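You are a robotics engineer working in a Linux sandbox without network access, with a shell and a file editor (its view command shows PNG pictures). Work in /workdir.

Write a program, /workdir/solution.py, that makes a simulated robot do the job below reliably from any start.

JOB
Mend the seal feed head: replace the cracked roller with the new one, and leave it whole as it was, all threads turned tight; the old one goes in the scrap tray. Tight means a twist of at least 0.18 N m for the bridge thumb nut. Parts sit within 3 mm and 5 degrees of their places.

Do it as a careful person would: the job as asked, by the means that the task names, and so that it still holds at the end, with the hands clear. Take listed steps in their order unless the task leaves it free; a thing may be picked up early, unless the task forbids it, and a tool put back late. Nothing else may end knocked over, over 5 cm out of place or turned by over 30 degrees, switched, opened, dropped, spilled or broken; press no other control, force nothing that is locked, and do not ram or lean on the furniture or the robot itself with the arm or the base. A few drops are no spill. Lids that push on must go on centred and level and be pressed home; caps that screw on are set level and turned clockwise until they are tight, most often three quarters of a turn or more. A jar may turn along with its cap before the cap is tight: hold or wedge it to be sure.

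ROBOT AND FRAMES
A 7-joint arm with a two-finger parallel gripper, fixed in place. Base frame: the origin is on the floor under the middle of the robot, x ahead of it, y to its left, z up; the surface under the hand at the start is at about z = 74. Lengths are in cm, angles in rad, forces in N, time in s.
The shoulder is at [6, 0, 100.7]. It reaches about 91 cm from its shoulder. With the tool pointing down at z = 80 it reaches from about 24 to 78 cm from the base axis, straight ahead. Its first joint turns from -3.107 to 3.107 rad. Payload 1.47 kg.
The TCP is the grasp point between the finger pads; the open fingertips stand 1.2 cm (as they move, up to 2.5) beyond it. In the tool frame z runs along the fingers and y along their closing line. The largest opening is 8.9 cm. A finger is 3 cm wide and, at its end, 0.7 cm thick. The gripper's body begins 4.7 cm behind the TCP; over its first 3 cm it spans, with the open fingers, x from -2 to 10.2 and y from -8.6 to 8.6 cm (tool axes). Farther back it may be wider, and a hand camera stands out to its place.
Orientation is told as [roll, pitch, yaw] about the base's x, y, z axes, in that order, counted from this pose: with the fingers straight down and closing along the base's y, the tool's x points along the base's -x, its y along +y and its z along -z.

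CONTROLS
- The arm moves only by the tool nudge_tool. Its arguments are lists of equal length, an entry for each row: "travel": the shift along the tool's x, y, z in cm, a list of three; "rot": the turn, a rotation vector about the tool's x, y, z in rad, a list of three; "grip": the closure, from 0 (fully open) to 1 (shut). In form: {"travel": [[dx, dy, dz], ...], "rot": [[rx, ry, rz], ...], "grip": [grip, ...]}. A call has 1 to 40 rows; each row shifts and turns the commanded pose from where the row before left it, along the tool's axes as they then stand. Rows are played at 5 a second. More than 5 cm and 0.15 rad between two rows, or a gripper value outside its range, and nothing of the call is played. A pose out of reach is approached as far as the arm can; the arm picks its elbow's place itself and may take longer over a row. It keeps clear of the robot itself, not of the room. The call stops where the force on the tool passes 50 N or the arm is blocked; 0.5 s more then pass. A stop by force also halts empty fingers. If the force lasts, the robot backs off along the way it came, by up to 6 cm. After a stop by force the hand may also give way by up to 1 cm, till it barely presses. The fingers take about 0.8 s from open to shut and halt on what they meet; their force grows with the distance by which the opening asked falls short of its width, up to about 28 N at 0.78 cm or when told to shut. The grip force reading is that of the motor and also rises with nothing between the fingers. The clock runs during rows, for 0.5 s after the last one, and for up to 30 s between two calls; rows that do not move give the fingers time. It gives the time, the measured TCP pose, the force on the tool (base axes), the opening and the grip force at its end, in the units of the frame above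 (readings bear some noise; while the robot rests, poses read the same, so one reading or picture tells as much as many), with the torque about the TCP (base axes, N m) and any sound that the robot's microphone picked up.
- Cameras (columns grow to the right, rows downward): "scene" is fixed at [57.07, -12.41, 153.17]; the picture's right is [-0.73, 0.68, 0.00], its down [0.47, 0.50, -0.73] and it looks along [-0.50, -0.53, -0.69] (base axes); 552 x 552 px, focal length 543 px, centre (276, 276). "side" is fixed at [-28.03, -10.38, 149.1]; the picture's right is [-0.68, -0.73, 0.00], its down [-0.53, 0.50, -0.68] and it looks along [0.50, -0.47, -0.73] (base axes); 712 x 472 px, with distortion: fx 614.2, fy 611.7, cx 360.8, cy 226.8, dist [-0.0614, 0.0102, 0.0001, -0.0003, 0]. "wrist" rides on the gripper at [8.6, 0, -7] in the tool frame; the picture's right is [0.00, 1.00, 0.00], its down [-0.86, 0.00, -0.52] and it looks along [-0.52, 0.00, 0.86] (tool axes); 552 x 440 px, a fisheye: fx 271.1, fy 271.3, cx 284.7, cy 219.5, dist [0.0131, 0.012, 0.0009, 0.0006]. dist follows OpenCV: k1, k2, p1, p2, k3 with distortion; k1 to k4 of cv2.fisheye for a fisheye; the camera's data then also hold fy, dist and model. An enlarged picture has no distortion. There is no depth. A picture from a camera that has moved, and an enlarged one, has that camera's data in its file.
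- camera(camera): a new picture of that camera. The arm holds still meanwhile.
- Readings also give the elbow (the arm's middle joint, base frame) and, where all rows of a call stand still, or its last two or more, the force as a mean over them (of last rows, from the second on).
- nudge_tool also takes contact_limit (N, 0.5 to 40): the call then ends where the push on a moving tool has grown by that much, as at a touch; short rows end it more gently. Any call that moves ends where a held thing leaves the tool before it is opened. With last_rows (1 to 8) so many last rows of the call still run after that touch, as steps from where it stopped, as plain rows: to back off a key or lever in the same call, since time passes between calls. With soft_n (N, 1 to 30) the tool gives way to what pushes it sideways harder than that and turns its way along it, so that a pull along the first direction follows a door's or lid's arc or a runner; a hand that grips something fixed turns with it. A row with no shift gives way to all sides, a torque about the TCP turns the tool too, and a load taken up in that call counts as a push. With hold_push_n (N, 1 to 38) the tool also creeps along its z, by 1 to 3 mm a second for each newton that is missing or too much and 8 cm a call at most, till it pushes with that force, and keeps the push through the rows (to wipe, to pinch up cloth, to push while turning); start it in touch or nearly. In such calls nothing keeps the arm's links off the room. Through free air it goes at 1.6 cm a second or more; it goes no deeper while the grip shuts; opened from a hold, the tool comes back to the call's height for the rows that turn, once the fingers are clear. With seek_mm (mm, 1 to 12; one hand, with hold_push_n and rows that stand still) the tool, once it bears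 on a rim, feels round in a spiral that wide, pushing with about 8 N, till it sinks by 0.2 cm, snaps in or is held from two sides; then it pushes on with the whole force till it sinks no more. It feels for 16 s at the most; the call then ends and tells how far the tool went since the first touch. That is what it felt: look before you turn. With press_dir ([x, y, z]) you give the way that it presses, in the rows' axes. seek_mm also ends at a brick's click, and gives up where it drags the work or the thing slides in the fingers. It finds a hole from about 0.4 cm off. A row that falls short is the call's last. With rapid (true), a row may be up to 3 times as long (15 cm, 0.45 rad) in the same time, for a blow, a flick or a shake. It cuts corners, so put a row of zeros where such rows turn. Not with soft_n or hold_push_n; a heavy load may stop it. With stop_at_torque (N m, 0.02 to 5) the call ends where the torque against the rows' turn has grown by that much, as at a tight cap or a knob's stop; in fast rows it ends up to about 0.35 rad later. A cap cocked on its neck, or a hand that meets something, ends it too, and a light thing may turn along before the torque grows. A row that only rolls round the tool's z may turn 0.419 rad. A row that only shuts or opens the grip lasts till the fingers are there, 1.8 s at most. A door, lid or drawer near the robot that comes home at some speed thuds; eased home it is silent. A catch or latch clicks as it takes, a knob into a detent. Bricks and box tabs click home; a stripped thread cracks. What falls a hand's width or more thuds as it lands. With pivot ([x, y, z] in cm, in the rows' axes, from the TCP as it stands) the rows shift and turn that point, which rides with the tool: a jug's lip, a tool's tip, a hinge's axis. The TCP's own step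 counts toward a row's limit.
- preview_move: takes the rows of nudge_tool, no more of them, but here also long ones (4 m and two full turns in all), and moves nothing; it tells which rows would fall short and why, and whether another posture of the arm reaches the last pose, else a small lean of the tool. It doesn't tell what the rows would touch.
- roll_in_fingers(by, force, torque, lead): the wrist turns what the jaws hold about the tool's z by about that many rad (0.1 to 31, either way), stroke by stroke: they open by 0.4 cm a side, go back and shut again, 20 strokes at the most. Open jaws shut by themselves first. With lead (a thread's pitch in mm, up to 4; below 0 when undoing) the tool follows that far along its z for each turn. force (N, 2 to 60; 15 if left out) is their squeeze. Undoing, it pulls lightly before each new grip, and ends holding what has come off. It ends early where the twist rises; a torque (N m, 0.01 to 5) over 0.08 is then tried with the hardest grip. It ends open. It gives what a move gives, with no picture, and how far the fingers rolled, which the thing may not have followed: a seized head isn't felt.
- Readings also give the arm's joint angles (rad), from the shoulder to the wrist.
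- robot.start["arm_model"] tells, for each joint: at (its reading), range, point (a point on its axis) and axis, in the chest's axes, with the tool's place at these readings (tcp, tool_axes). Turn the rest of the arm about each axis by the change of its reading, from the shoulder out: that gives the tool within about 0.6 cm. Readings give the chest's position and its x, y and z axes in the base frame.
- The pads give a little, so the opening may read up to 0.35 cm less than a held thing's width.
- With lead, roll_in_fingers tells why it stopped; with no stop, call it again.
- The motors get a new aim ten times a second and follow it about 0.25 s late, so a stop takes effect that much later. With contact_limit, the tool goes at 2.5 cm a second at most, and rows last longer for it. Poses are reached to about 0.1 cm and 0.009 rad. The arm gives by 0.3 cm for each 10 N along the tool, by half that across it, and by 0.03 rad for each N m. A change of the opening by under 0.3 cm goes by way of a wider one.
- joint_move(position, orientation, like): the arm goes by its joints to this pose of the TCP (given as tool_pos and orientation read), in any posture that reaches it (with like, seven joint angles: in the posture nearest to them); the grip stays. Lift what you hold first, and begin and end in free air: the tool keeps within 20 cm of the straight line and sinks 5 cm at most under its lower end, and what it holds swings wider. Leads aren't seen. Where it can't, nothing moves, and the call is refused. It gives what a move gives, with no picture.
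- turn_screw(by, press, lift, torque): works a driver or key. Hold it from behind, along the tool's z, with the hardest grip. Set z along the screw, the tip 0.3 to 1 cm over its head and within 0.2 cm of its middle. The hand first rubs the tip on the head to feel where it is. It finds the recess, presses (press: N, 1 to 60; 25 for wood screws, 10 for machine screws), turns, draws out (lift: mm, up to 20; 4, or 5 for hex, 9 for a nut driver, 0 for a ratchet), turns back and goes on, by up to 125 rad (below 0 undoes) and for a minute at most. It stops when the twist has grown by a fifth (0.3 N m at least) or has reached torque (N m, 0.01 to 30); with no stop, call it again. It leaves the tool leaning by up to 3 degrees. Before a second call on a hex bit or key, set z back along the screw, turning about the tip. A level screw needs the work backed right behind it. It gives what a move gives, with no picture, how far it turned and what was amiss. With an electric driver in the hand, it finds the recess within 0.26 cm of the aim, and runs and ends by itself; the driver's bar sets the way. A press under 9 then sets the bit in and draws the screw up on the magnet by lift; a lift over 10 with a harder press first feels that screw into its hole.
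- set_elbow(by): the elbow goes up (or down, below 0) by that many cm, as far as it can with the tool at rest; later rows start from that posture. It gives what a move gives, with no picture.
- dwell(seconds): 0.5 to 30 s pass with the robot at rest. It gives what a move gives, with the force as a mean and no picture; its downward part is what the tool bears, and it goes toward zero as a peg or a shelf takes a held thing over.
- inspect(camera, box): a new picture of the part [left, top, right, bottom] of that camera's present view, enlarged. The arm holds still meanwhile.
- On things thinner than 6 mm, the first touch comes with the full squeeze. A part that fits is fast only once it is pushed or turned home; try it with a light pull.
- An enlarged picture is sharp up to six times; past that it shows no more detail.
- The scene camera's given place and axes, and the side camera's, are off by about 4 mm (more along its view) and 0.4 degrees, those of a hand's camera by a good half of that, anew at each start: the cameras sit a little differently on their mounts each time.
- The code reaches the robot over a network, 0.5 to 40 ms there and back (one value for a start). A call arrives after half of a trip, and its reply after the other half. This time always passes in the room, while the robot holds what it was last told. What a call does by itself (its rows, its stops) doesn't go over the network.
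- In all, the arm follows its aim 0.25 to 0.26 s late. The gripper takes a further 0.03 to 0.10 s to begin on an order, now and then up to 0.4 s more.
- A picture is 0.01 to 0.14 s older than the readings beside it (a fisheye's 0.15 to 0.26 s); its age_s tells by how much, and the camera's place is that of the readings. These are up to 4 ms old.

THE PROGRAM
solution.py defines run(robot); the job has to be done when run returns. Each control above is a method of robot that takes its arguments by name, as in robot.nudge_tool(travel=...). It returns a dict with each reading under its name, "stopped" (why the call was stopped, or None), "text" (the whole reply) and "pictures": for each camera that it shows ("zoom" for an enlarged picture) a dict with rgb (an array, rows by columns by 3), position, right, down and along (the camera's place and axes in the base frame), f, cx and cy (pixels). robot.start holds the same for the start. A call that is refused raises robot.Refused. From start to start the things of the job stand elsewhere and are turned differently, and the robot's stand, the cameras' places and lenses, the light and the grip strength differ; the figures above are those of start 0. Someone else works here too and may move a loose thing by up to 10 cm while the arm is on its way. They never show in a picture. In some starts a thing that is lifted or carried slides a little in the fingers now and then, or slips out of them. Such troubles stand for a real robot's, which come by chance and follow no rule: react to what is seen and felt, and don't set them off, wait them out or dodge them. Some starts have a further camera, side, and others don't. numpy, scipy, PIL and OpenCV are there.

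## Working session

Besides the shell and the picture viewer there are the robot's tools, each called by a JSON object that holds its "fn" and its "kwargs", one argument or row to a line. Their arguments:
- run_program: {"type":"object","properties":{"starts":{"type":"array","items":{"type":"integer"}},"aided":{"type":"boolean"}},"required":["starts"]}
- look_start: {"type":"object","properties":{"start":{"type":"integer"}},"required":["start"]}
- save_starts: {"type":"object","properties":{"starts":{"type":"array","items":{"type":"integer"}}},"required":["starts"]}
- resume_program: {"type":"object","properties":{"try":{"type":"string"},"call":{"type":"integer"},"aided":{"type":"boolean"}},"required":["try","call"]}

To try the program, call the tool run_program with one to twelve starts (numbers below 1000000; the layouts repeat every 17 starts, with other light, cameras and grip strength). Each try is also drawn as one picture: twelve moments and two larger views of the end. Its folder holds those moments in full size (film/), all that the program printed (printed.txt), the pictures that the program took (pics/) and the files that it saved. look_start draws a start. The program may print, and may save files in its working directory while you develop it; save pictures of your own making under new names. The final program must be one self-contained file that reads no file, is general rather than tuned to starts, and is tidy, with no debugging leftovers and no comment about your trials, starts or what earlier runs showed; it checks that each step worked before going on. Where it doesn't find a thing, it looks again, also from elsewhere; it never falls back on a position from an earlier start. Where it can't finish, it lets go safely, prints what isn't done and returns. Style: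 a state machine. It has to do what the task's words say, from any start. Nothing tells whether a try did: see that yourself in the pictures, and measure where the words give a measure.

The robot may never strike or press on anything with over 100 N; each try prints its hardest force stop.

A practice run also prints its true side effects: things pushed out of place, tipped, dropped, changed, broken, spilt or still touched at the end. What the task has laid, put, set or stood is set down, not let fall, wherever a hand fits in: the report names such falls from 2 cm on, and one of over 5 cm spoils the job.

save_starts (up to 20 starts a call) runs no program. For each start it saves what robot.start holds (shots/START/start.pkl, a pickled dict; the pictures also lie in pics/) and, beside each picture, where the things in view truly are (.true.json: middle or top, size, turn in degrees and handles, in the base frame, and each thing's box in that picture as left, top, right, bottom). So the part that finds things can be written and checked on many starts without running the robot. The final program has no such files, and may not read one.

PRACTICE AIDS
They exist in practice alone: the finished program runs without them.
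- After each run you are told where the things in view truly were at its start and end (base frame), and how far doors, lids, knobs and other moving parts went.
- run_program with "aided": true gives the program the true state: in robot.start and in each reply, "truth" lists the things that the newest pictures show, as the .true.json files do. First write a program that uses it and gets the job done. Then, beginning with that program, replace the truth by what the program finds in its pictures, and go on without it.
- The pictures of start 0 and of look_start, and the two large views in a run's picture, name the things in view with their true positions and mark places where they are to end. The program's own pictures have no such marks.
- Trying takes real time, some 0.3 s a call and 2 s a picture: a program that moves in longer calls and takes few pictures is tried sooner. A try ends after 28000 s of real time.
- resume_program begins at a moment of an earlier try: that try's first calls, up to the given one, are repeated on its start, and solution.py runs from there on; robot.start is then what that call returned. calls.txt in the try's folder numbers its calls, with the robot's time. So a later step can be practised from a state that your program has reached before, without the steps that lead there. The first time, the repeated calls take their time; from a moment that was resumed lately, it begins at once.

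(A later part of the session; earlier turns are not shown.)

View /tmp/s1.png

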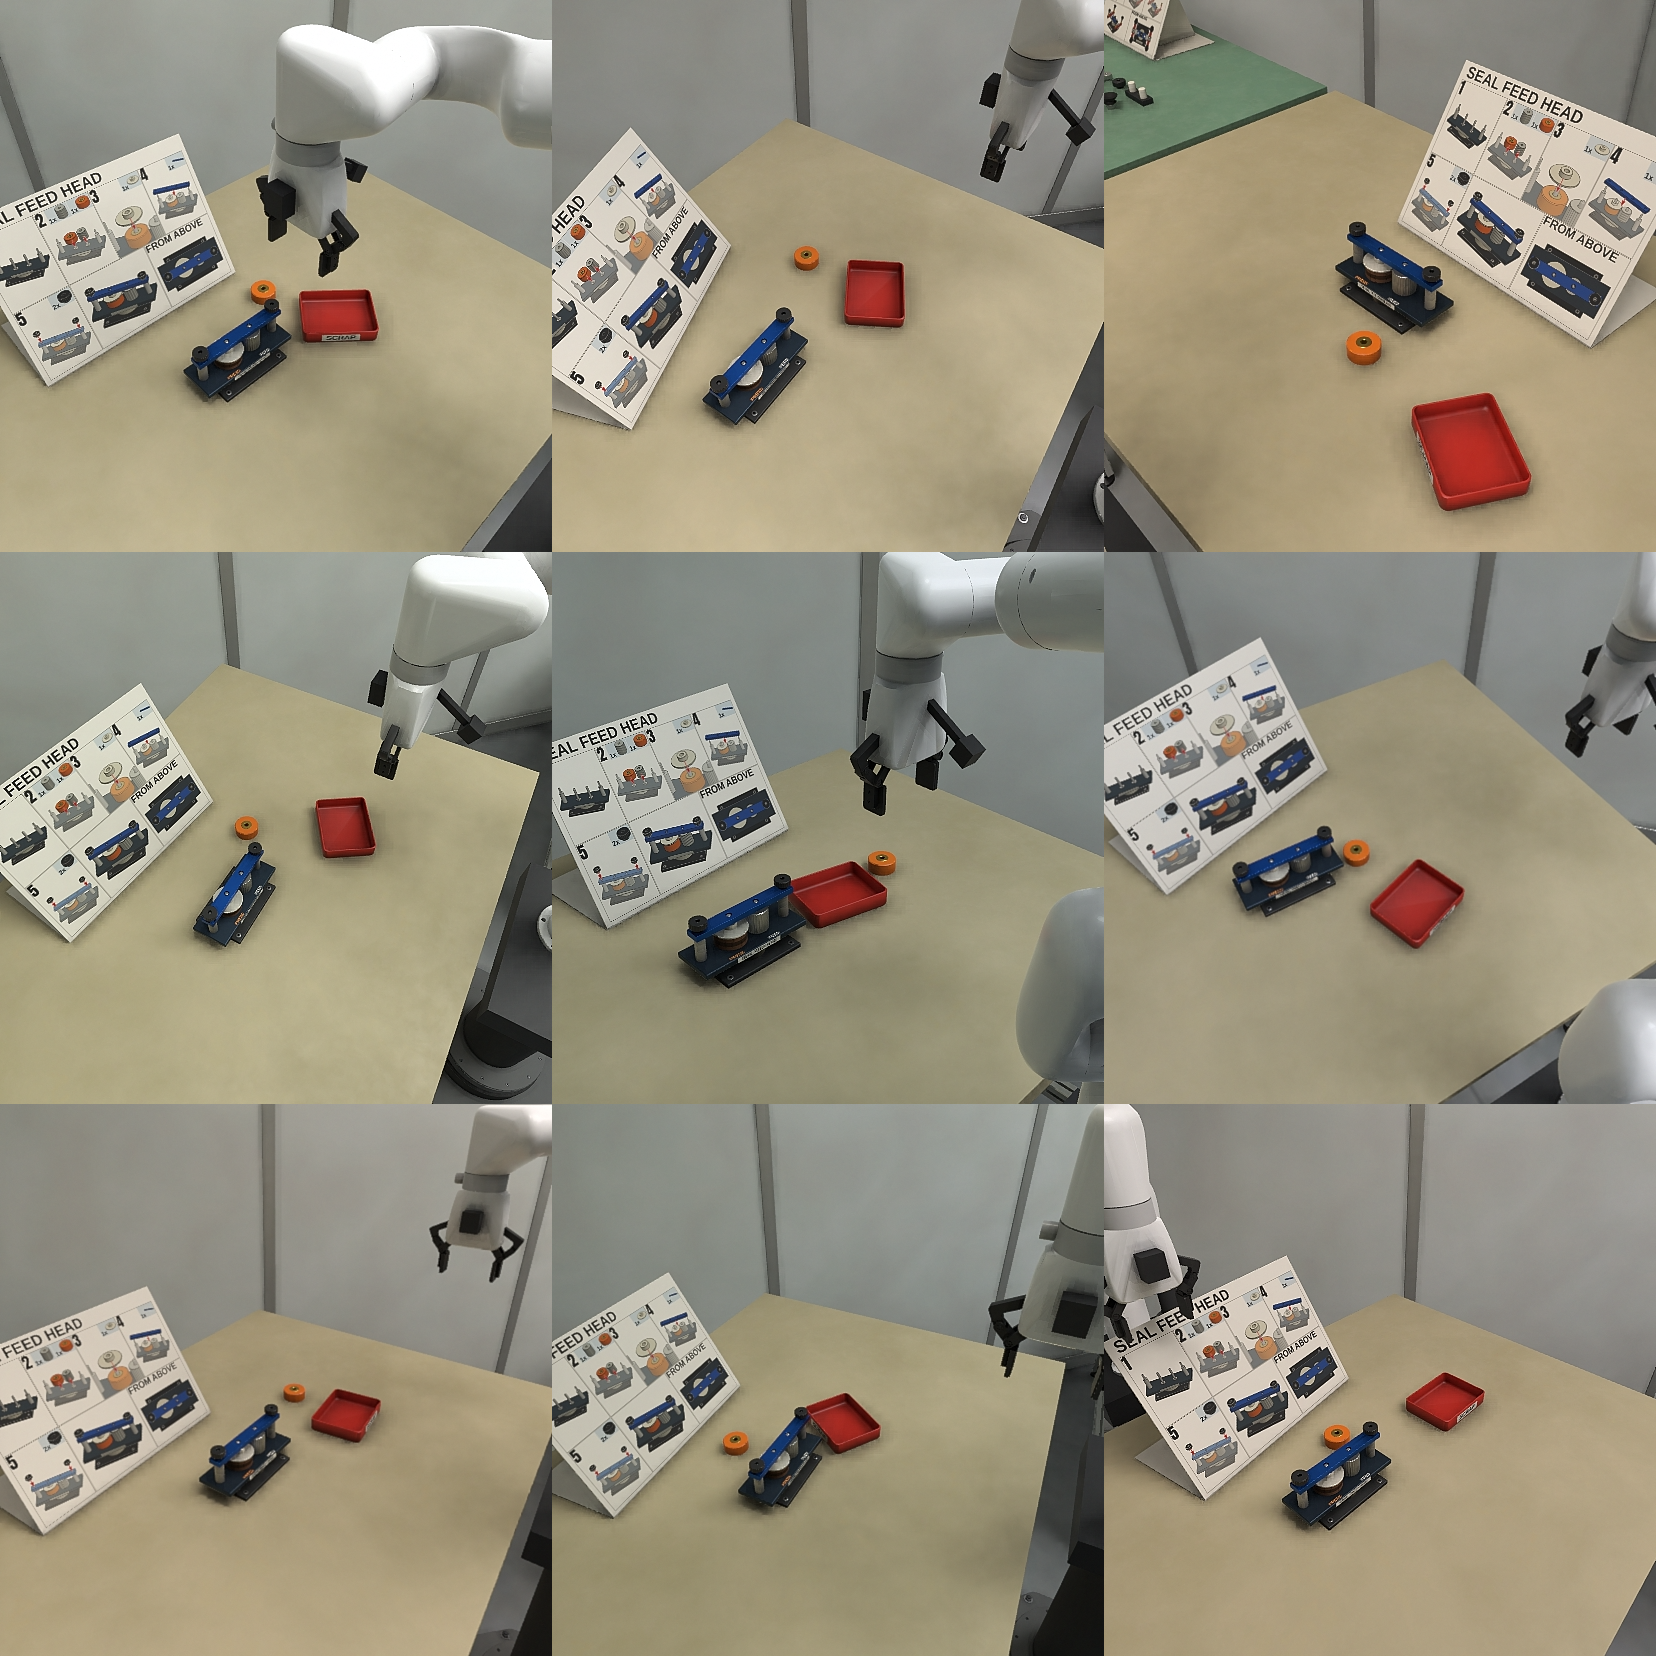

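View /tmp/s2.png

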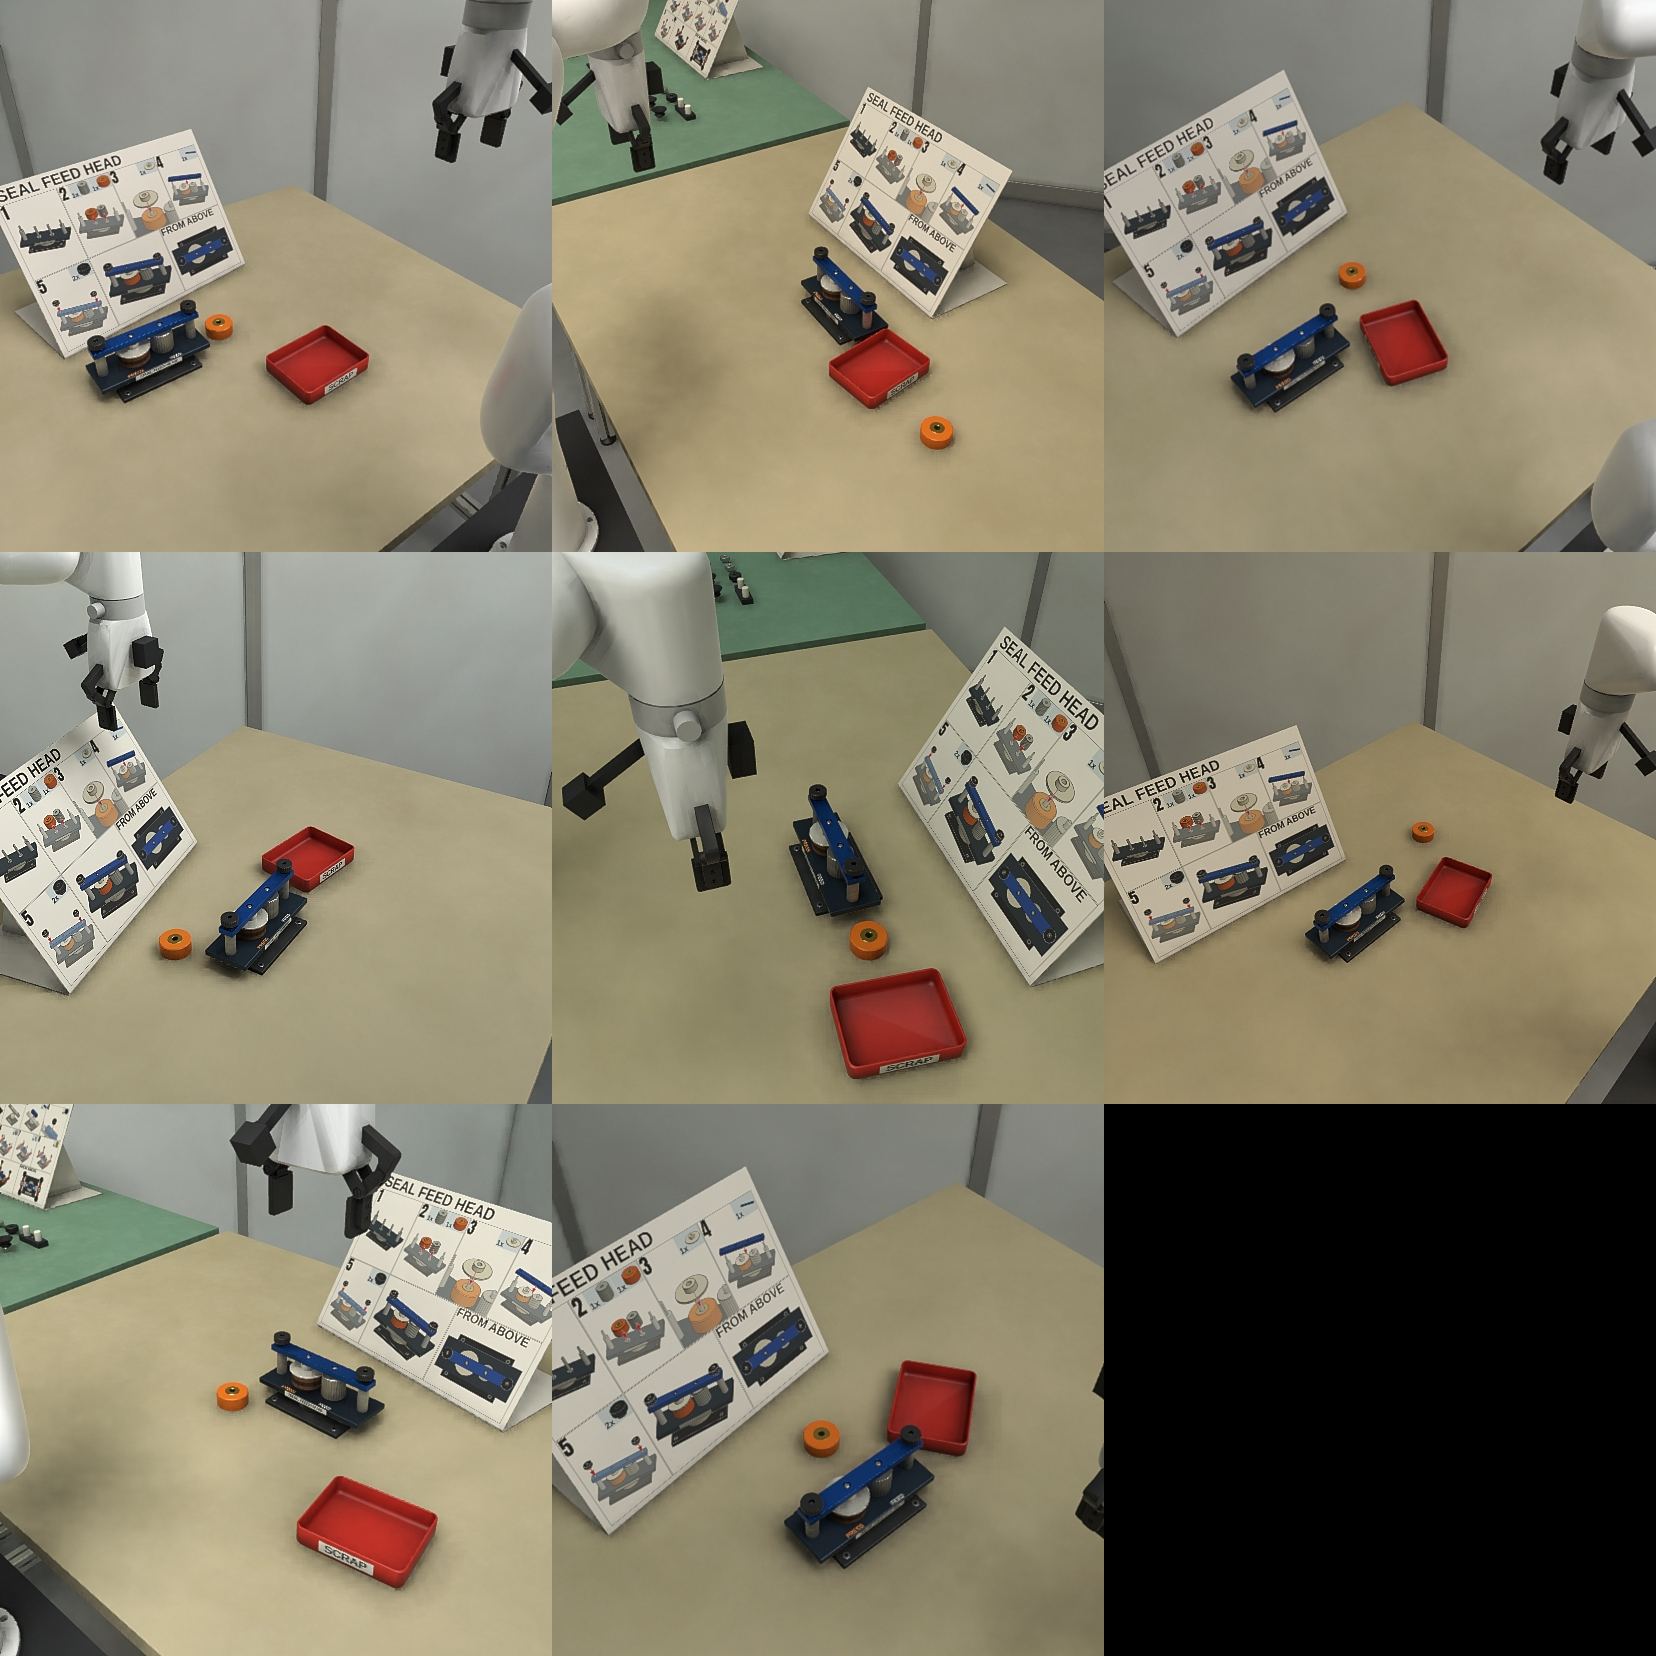

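```bash
cd /workdir; cat > base.py <<'E'
import numpy as np, cv2, math
from scipy.spatial.transform import Rotation as Rot
R0=np.diag([-1.,1,-1])
def rmat(o): return Rot.from_euler('xyz',o).as_matrix()@R0
def yawR(y): return rmat([0,0,y])
class Arm:
    def __init__(s,robot):
        s.r=robot; s.take(robot.start); s.grip=1-robot.start['opening']/8.89 if robot.start['opening']<8.8 else 0.
    def take(s,rep):
        s.last=rep; s.p=np.array(rep['tool_pos'],float); s.R=rmat(rep['orientation']); return rep
    def rows(s,p,R,step=4.5,rstep=0.14,n=None):
        p=np.array(p,float); rv=Rot.from_matrix(s.R.T@R).as_rotvec()
        n=n or max(1,math.ceil(np.linalg.norm(p-s.p)/step),math.ceil(np.linalg.norm(rv)/rstep))
        tr=[];ro=[];Rc=s.R.copy()
        for i in range(n):
            tr.append(list(map(float,Rc.T@(p-s.p)/n))); ro.append(list(map(float,rv/n))); Rc=Rc@Rot.from_rotvec(rv/n).as_matrix()
        return tr,ro
    def go(s,p,R=None,grip=None,step=4.5,n=None,**k):
        if R is None: R=s.R
        if grip is not None: s.grip=grip
        tr,ro=s.rows(p,R,step,n=n)
        for i in range(0,len(tr),40):
            rep=s.take(s.r.nudge_tool(travel=tr[i:i+40],rot=ro[i:i+40],grip=[s.grip]*len(tr[i:i+40]),**k))
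        return rep
    def hold(s,grip,n=1,**k):
        s.grip=grip
        return s.take(s.r.nudge_tool(travel=[[0,0,0]]*n,rot=[[0,0,0]]*n,grip=[grip]*n,**k))
def project(c,P):
    d=np.atleast_2d(P)-c['position']; x=d@c['right'];y=d@c['down'];z=d@c['along']
    a=x/z;b=y/z; fy=c.get('fy',c['f'])
    if c.get('model')=='fisheye':
        r=np.hypot(x,y)+1e-9; t=np.arctan2(r,z); k=c['dist']; td=t*(1+k[0]*t**2+k[1]*t**4+k[2]*t**6+k[3]*t**8); a=x/r*td;b=y/r*td
    elif c.get('model')=='radial':
        k=c['dist'];r2=a*a+b*b;g=1+k[0]*r2+k[1]*r2**2+k[4]*r2**3
        a,b=a*g+2*k[2]*a*b+k[3]*(r2+2*a*a),b*g+k[2]*(r2+2*b*b)+2*k[3]*a*b
    return np.stack([c['cx']+c['f']*a,c['cy']+fy*b],-1)
E
cat base.py > solution.py; cat >> solution.py <<'E'
def run(robot):
    a=Arm(robot)
    T={t['name']:t for t in robot.start['truth']} if isinstance(robot.start['truth'],list) else None
    print(robot.start['truth'])
    r=robot.inspect(camera='scene',box=[0,130,240,370]); print(r['text'], list(r['pictures']))
    robot.inspect(camera='scene',box=[120,320,260,460])
    for p,y in (([65,0,96],0),([65,0,90],0),([65,7.8,89],0),([65,0,90],1.57),([60,2.5,88],0)):
        r=a.go(p,yawR(y)); print(r['text'],list(r['pictures']))
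        r=robot.camera(camera='wrist')
        c=r['pictures']['wrist']
        u=project(c,[65,2.5,80])[0]
        r=robot.inspect(camera='wrist',box=[int(u[0]-100),int(u[1]-100),int(u[0]+100),int(u[1]+100)])
        print({k:(v if k!='rgb' else v.shape) for k,v in r['pictures']['zoom'].items()})
    a.go([50,0,95],yawR(0))
    r=a.go([50,2.5,86],rmat([0,-0.6,0])); print(r['text'])
    r=robot.camera(camera='wrist')
    c=r['pictures']['wrist']
    u=project(c,[65,2.5,80])[0]
    r=robot.inspect(camera='wrist',box=[int(u[0]-70),int(u[1]-70),int(u[0]+70),int(u[1]+70)])
    a.go([50,0,100],yawR(0))
    r=a.go([66,0,100],rmat([0,-0.6,0])); print(r['text'])
    r=robot.camera(camera='wrist')
    c=r['pictures']['wrist']
    u=project(c,[90,2.5,88])[0]
    r=robot.inspect(camera='wrist',box=[60,20,500,420])
E
```

```text
(no output)
```

{"fn": "run_program", "kwargs": {
  "starts": [4],
  "aided": true
}}

```text
start 4: the program ran to its end; ended at 20 s after 25 calls; force stops 0; side effects: none; picture: runs/002_start4/film.png
truly, at the start (base frame, cm): new roller middle [66.6, -32.3, 75.2], turned -12.0 degrees; knurled feed roller middle [65.0, -2.5, 79.3], turned -90.0 degrees; guide flange middle [65.0, 2.5, 80.5], turned -90.0 degrees; axle bridge middle [65.0, 0.0, 81.8], turned -90.0 degrees; bridge thumb nut middle [65.0, 7.8, 83.1], turned -90.0 degrees; bridge thumb nut middle [65.0, -7.8, 83.1], turned -90.0 degrees; cracked roller middle [65.0, 2.5, 78.7], turned -90.0 degrees; scrap top [65.1, -19.3, 74.4], turned 77.0 degrees; scrap tray middle [65.1, -19.3, 75.5], turned 77.0 degrees
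truly, at the end (base frame, cm): new roller middle [66.6, -32.3, 75.2], turned -12.0 degrees; knurled feed roller middle [65.0, -2.5, 79.3], turned -90.0 degrees; guide flange middle [65.0, 2.5, 80.5], turned -90.0 degrees; axle bridge middle [65.0, 0.0, 81.8], turned -90.0 degrees; bridge thumb nut middle [65.0, 7.8, 83.1], turned -90.0 degrees; bridge thumb nut middle [65.0, -7.8, 83.1], turned -90.0 degrees; cracked roller middle [65.0, 2.5, 78.7], turned -90.0 degrees; scrap top [65.1, -19.3, 74.4], turned 77.0 degrees; scrap tray middle [65.1, -19.3, 75.5], turned 77.0 degrees; leaflet middle [95.7, -7.4, 87.3], turned -84.0 degrees
, [0.0, 1.0, 0.0], [0.0, 0.0, 1.0]] []
{'position': array([56.14,  7.63, 95.92]), 'right': array([-1.3e-03,  1.0e+00, -9.0e-04]), 'down': array([0.8564, 0.0016, 0.5162]), 'along': array([ 5.162e-01, -1.000e-04, -8.564e-01]), 'f': 614.8, 'cx': 489.0, 'cy': 304.7, 'age_s': 0.227, 'rgb': (552, 552, 3)}
time_s: 10.3
tool_pos: [65.22, 0.34, 90.28]
orientation: [0.002, 0.0, 1.571]
force: [-0.7, -0.1, 0.3]
ft_torque: [0.03, 0.0, 0.0]
opening: 8.9
grip_force: 0.0
joint angles: [0.286, 0.489, -0.346, 1.6, 0.182, 1.086, 1.463]
elbow: [23.83, 3.58, 123.97]
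joints allow a turn about the tool's z of: [1.92, -5.061]
chest position: [-0.02, -0.01, 100.7]
chest axes: [[1.0, 0.0, 0.0], [0.0, 1.0, 0.0], [0.0, 0.0, 1.0]] []
{'position': array([65.19, -8.22, 97.32]), 'right': array([-1.    , -0.0012,  0.0018]), 'down': array([-2.000e-04,  8.564e-01,  5.163e-01]), 'along': array([-0.0022,  0.5163, -0.8564]), 'f': 680.5, 'cx': 268.8, 'cy': 265.2, 'age_s': 0.248, 'rgb': (552, 552, 3)}
time_s: 13.3
tool_pos: [59.94, 2.31, 87.97]
orientation: [0.004, -0.005, -0.001]
force: [-0.3, 0.0, -0.4]
ft_torque: [-0.03, -0.02, 0.0]
opening: 8.9
grip_force: 0.0
joint angles: [0.588, 0.379, -0.606, 1.887, 0.267, 0.949, 3.004]
elbow: [20.05, 5.74, 126.41]
joints allow a turn about the tool's z of: [0.524, -6.283]
chest position: [-0.02, -0.01, 100.7]
chest axes: [[1.0, 0.0, 0.0], [0.0, 1.0, 0.0], [0.0, 0.0, 1.0]] []
{'position': array([51.36,  2.34, 94.97]), 'right': array([6.0e-04, 1.0e+00, 2.2e-03]), 'down': array([ 0.853 , -0.0017,  0.5219]), 'along': array([ 0.5219,  0.0016, -0.853 ]), 'f': 640.0, 'cx': 271.9, 'cy': 127.2, 'age_s': 0.235, 'rgb': (552, 552, 3)}
time_s: 17.1
tool_pos: [49.85, 2.31, 85.95]
orientation: [0.0, -0.599, 0.0]
force: [-0.9, -0.3, 0.1]
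ft_torque: [0.0, 0.03, -0.02]
opening: 8.9
grip_force: 0.0
joint angles: [1.894, 0.452, -1.63, 2.604, 1.691, 0.236, 1.911]
elbow: [7.23, 13.65, 127.16]
joints allow a turn about the tool's z of: [2.793, -5.061]
chest position: [-0.02, -0.01, 100.7]
chest axes: [[1.0, 0.0, 0.0], [0.0, 1.0, 0.0], [0.0, 0.0, 1.0]]
time_s: 20.3
tool_pos: [66.14, 0.05, 99.9]
orientation: [0.009, -0.592, 0.0]
force: [-0.9, -0.8, 0.6]
ft_torque: [-0.02, -0.1, 0.01]
opening: 8.9
grip_force: 0.0
joint angles: [1.333, 0.492, -1.454, 2.033, 0.934, 0.588, 2.506]
elbow: [14.47, 12.54, 125.95]
joints allow a turn about the tool's z of: [0.698, -6.109]
chest position: [-0.03, -0.02, 100.7]
chest axes: [[1.0, 0.0, 0.0001], [0.0, 1.0, 0.0001], [-0.0001, -0.0001, 1.0]]
```

```bash
cd /workdir; ls runs/002_start4 runs/002_start4/pics; head -c 3000 runs/002_start4/printed.txt; cat runs/002_start4/calls.txt | cut -c1-200
```

```text
runs/002_start4:
calls.txt
film
film.png
pics
printed.txt
solution.py

runs/002_start4/pics:
000_scene.json
000_scene.png
000_side.json
000_side.png
000_wrist.json
000_wrist.png
001_zoom.json
001_zoom.png
002_zoom.json
002_zoom.png
004_wrist.json
004_wrist.png
005_zoom.json
005_zoom.png
007_wrist.json
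007_wrist.png
008_zoom.json
008_zoom.png
011_wrist.json
011_wrist.png
012_zoom.json
012_zoom.png
014_wrist.json
014_wrist.png
015_zoom.json
015_zoom.png
018_wrist.json
018_wrist.png
019_zoom.json
019_zoom.png
022_wrist.json
022_wrist.png
023_zoom.json
023_zoom.png
027_wrist.json
027_wrist.png
028_zoom.json
028_zoom.png
[{'name': 'new roller', 'centre': [66.6, -32.3, 75.2], 'size': [5.0, 5.0, 2.4], 'yaw': -12.0, 'tilt': 0, 'foot_top_z': [74.0, 76.4]}, {'name': 'knurled feed roller', 'centre': [65.0, -2.5, 79.3], 'size': [3.6, 3.4, 3.6], 'yaw': -90.0, 'tilt': 0, 'foot_top_z': [77.5, 81.1]}, {'name': 'guide flange', 'centre': [65.0, 2.5, 80.5], 'size': [5.6, 5.3, 1.2], 'yaw': -90.0, 'tilt': 0, 'foot_top_z': [79.9, 81.1]}, {'name': 'axle bridge', 'centre': [65.0, 0.0, 81.8], 'size': [18.0, 2.4, 1.0], 'yaw': -90.0, 'tilt': 0, 'foot_top_z': [81.3, 82.3]}, {'name': 'bridge thumb nut', 'centre': [65.0, 7.8, 83.1], 'size': [2.6, 2.5, 1.6], 'yaw': -90.0, 'tilt': 0, 'foot_top_z': [82.3, 83.9]}, {'name': 'bridge thumb nut', 'centre': [65.0, -7.8, 83.1], 'size': [2.6, 2.5, 1.6], 'yaw': -90.0, 'tilt': 0, 'foot_top_z': [82.3, 83.9]}, {'name': 'cracked roller', 'centre': [65.0, 2.5, 78.7], 'size': [5.0, 5.0, 2.4], 'yaw': -90.0, 'tilt': 0, 'foot_top_z': [77.5, 79.9]}, {'name': 'scrap', 'top': [65.1, -19.3, 74.4], 'size': [13.4, 10.4], 'yaw': 77.0}, {'name': 'scrap tray', 'centre': [65.1, -19.3, 75.5], 'size': [14.0, 11.0, 3.0], 'yaw': 77.0, 'tilt': 0, 'foot_top_z': [74.0, 77.0]}]
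2.30 times; it has an f, cx and cy of its own ['zoom']
time_s: 3.0
tool_pos: [65.14, -0.11, 95.87]
orientation: [0.0, 0.0, 0.0]
force: [0.2, 0.3, -0.1]
ft_torque: [-0.01, 0.0, 0.05]
opening: 8.9
grip_force: 0.1
joint angles: [0.227, 0.435, -0.29, 1.508, 0.129, 1.218, 3.06]
elbow: [22.54, 2.23, 124.91]
joints allow a turn about the tool's z of: [0.0, -6.283]
chest position: [-0.02, -0.01, 100.7]
chest axes: [[1.0, 0.0, 0.0], [0.0, 1.0, 0.0], [0.0, 0.0, 1.0]] []
{'position': array([ 56.61,  -0.13, 102.91]), 'right': array([-0.0018,  1.    , -0.001 ]), 'down': array([0.856 , 0.0021, 0.5169]), 'along': array([ 5.169e-01,  2.000e-04, -8.560e-01]), 'f': 630.1, 'cx': 187.2, 'cy': 430.3, 'age_s': 0.249, 'rgb': (552, 552, 3)}
time_s: 4.7
tool_pos: [65.03, -0.0, 90.05]
orientation: [0.0, 0.0, 0.0]
force: [0.0, -0.3, -0.4]
ft_torque: [-0.01, 0.01, 0.0]
opening: 8.9
grip_force: 0.1
joint angles: [0.232, 0.476, -0.283, 1.616, 0.147, 1.07, 3.049]
elbow: [24.05, 2.63, 124.31]
joints allow a turn about the tool's z of: [0.0, -6.283]
chest position: [-0.02, -0.01, 100.7]
chest axes: [[1.0, 0.0, 0.0], [0.0, 1.0, 0.0], [0.0, 0.0, 1.0]] []
{'position': array([56.51,  0.  , 97.1 ]), 'right': array([-1.9e-03,  1.0e+00, -8.0e-04]), 'down': array([0.8562, 0.002 , 0.5167]), 'along': array([ 5.167e-01,  3.000e-04, -8.562e-01]), 'f': 650.6, 'cx': 170.4, 'cy': 343.7, 'age_s': 0.245, 'rgb': (552, 552, 3)}
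time_s: 6.5
tool_pos: [64.64, 7.66, 88.86]
orientation: [0.0, 0.0, 0.0]
force: [0.0, 0.8, 0.1]
ft_torque: [0.0, 0.01, 0.01]
opening: 8.9
grip_force: 0.1
joint angles: [0.604, 0.553, -0.592, 1.618, 0.339, 1.077, 3.06]
elbow: [23.16, 8.53, 123.71]
joints allow a turn about the tool's z of: [0.349, -6.283]
chest position: [-0.02, -0.01, 100.7]
chest axes: [[1.0, 0.0, 0.0], [0.0, 1.0, 0.0], [0.0, 0.0, 1.0]] []
{'position': array([56.1 0.1 s inspect
2 0.1 s inspect
3 3.0 s nudge_tool
4 3.0 s camera
5 3.0 s inspect
6 4.7 s nudge_tool
7 4.8 s camera
8 4.8 s inspect
9 6.5 s nudge_tool
10 6.5 s camera
11 6.6 s inspect
12 10.3 s nudge_tool
13 10.3 s camera
14 10.3 s inspect
15 13.3 s nudge_tool
16 13.3 s camera
17 13.3 s inspect
18 15.0 s nudge_tool
19 17.1 s nudge_tool
20 17.1 s camera
21 17.1 s inspect
22 18.7 s nudge_tool
23 20.3 s nudge_tool
24 20.3 s camera
25 20.3 s inspect
```

```bash
cd /workdir; cat > sheet.py <<'E'
import sys,cv2,numpy as np
out,n=sys.argv[1],int(sys.argv[2]); l=[cv2.imread(f) for f in sys.argv[3:]]
H=max(i.shape[0] for i in l);W=max(i.shape[1] for i in l)
L=[]
for i,f in zip(l,sys.argv[3:]):
    c=np.zeros((H,W,3),np.uint8);c[:i.shape[0],:i.shape[1]]=i
    cv2.putText(c,'/'.join(f.split('/')[-3:]).replace('/pics',''),(3,14),0,0.45,(0,255,255),1);L.append(c)
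while len(L)%n:L.append(np.zeros_like(L[0]))
cv2.imwrite(out,np.vstack([np.hstack(L[i:i+n]) for i in range(0,len(L),n)]))
E
P=runs/002_start4/pics; python3 sheet.py /tmp/s.png 3 $P/00[1258]_zoom.png $P/01[259]_zoom.png $P/02[38]_zoom.png
```

```text
(no output)
```

View /tmp/s.png

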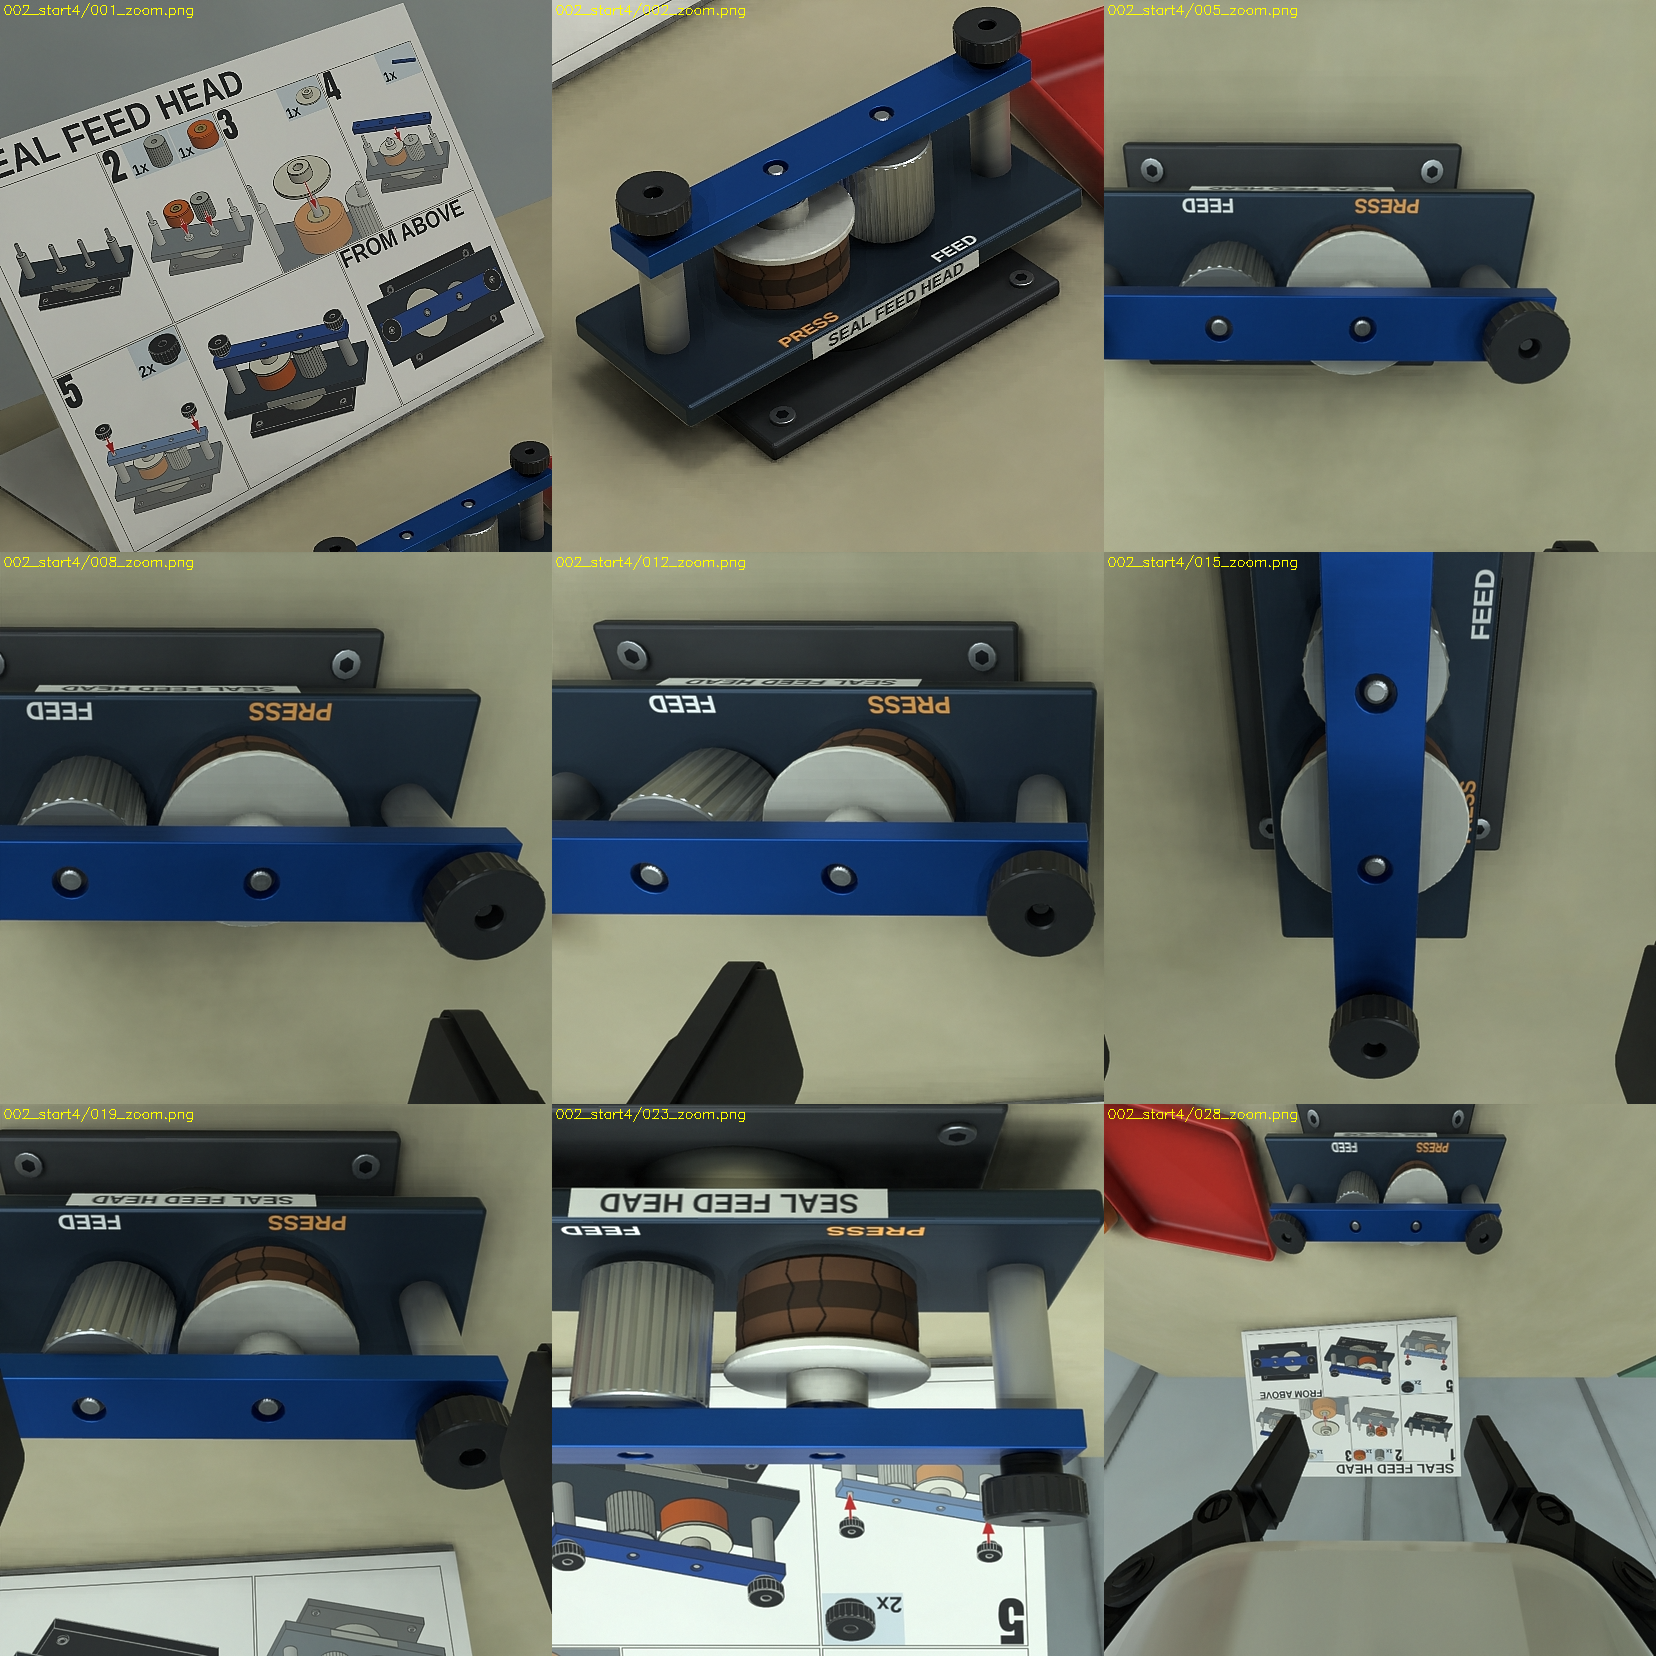

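```bash
cd /workdir; cat base.py > solution.py; cat >> solution.py <<'E'
def show(t,r): print(t,r['time_s'],r['tool_pos'],r['orientation'],r['force'],r['opening'],r['grip_force'],r['stopped'])
def run(robot):
    a=Arm(robot)
    r=a.go([55,14,85],yawR(1.57)); show('go',r); print(list(r))
    for i in range(3): show('hold',a.hold(0))
    show('dwell',a.take(robot.dwell(seconds=1)))
    for i in range(3): show('go',a.go([55,14,85],yawR(1.57)))
    for d in (0.05,0.05,0.05,0.02,0.02,-0.02,-0.02,-0.05):
        show('dx %.2f'%d,a.take(robot.nudge_tool(travel=[[d,0,0]],rot=[[0,0,0]],grip=[0])))
    for g in (0,0.15,0.3,0.4,0.5,0.6,0.7,0.8,0.9,1.0):
        a.go([55,14,77.2],yawR(1.57)); show('g%.2f'%g,a.hold(g))
        r=a.go([55,14,74.5],step=0.2,contact_limit=3); show('  touch',r)
        if g==0: print(r['text'])
        show('  dwell',a.take(robot.dwell(seconds=0.5)))
    a.go([55,14,90],yawR(1.57))
    a.hold(0.5)
    a.go([65,7.8,90],yawR(1.57))
    for i in range(2): show('go',a.go([65,7.8,87],yawR(1.57)))
    show('go',a.go([65,7.8,85.1],yawR(1.57)))
    robot.camera(camera='wrist')
    robot.inspect(camera='scene',box=[100,280,220,400])
    r=a.take(robot.roll_in_fingers(by=-20,force=30,lead=-1.0)); print(r['text'])
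    robot.camera(camera='wrist')
    robot.inspect(camera='scene',box=[100,280,220,400])
E
```

```text
(no output)
```

{"fn": "run_program", "kwargs": {
  "starts": [4],
  "aided": true
}}

```text
start 4: the program ran to its end; ended at 136 s after 67 calls; force stops 0; side effects: none; picture: runs/003_start4/film.png
truly, at the start (base frame, cm): new roller middle [66.6, -32.3, 75.2], turned -12.0 degrees; knurled feed roller middle [65.0, -2.5, 79.3], turned -90.0 degrees; guide flange middle [65.0, 2.5, 80.5], turned -90.0 degrees; axle bridge middle [65.0, 0.0, 81.8], turned -90.0 degrees; bridge thumb nut middle [65.0, 7.8, 83.1], turned -90.0 degrees; bridge thumb nut middle [65.0, -7.8, 83.1], turned -90.0 degrees; cracked roller middle [65.0, 2.5, 78.7], turned -90.0 degrees; scrap top [65.1, -19.3, 74.4], turned 77.0 degrees; scrap tray middle [65.1, -19.3, 75.5], turned 77.0 degrees
truly, at the end (base frame, cm): new roller middle [66.6, -32.3, 75.2], turned -12.0 degrees; knurled feed roller middle [65.0, -2.5, 79.3], turned -90.0 degrees; guide flange middle [65.0, 2.5, 80.5], turned -90.0 degrees; axle bridge middle [65.0, 0.0, 81.8], turned -90.0 degrees; bridge thumb nut middle [65.0, 7.8, 83.4], turned -160.0 degrees; bridge thumb nut middle [65.0, -7.8, 83.1], turned -90.0 degrees; cracked roller middle [65.0, 2.5, 78.7], turned -90.0 degrees; scrap top [65.1, -19.3, 74.4], turned 77.0 degrees; scrap tray middle [65.1, -19.3, 75.5], turned 77.0 degrees; leaflet middle [95.7, -7.4, 87.3], turned -84.0 degrees
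y as much as was asked; the commanded pose now lies on the row's line, as far along as the tool got
  dwell 44.4 [55.03, 13.87, 76.47] [0.003, 0.002, 1.571] [-0.1, -0.5, -0.3] 3.59 0.0 None
g0.70 46.0 [54.98, 14.03, 77.18] [-0.002, -0.005, 1.571] [-1.2, 0.4, 0.3] 2.66 0.1 None
  touch 47.8 [55.0, 14.01, 76.52] [-0.002, -0.005, 1.571] [-0.3, -0.4, 0.3] 2.66 0.2 stopped in row 6: the force on the tool changed by as much as was asked; the commanded pose now lies on the row's line, as far along as the tool got
  dwell 48.8 [54.99, 14.01, 76.52] [-0.002, -0.005, 1.571] [-0.4, -0.1, -0.1] 2.66 0.1 None
g0.80 50.5 [55.03, 14.06, 77.19] [0.005, 0.002, 1.562] [0.3, 0.3, 0.0] 1.78 0.1 None
  touch 52.1 [55.02, 14.07, 76.54] [0.005, 0.002, 1.562] [-0.1, 0.6, 0.9] 1.78 0.0 stopped in row 5: the force on the tool changed by as much as was asked; the commanded pose now lies on the row's line, as far along as the tool got
  dwell 53.1 [55.02, 14.07, 76.54] [0.005, 0.002, 1.562] [0.1, -0.4, 0.6] 1.78 0.1 None
g0.90 54.8 [54.93, 13.98, 77.16] [-0.002, -0.005, 1.571] [1.1, 0.0, -0.2] 0.78 0.0 None
  touch 56.4 [55.05, 13.97, 76.51] [-0.002, -0.005, 1.571] [-0.8, 0.9, 0.2] 0.78 0.3 stopped in row 6: the force on the tool changed by as much as was asked; the commanded pose now lies on the row's line, as far along as the tool got
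  dwell 57.5 [55.05, 13.96, 76.51] [-0.002, -0.005, 1.571] [0.9, 0.3, 0.4] 0.78 0.1 None
g1.00 59.1 [54.9, 14.04, 77.11] [-0.002, 0.007, 1.571] [-0.3, 0.8, 0.6] 0.0 22.9 None
  touch 60.9 [55.01, 14.09, 76.44] [-0.002, 0.007, 1.571] [-0.4, 0.2, 0.0] 0.0 22.2 stopped in row 6: the force on the tool changed by as much as was asked; the commanded pose now lies on the row's line, as far along as the tool got
  dwell 62.0 [55.02, 14.1, 76.44] [-0.002, 0.007, 1.571] [-0.4, 0.2, 1.2] 0.0 22.5 None
go 67.2 [64.93, 7.78, 87.04] [-0.002, 0.0, 1.571] [0.0, -0.5, -0.3] 4.38 0.1 None
go 68.7 [65.01, 7.74, 86.91] [-0.002, 0.002, 1.571] [0.0, -0.6, 0.0] 4.38 0.0 None
go 69.5 [65.0, 7.97, 85.35] [0.0, 0.0, 1.564] [-0.1, 0.2, 0.3] 4.38 0.0 None
time_s: 136.2
tool_pos: [65.03, 7.85, 85.46]
orientation: [-0.005, -0.007, 0.344]
force: [-1.0, 0.0, -0.3]
mean force: [-0.02, -0.2, -0.01]
ft_torque: [0.02, 0.01, 0.0]
opening: 3.82
grip_force: 0.1
joint angles: [-0.517, 0.703, 0.834, 1.627, -0.583, 1.066, -3.0]
elbow: [26.83, -7.02, 121.08]
chest position: [-0.02, -0.01, 100.7]
chest axes: [[1.0, 0.0, 0.0], [0.0, 1.0, 0.0], [0.0, 0.0, 1.0]]
fingers rolled: -17.628
strokes: 6
```

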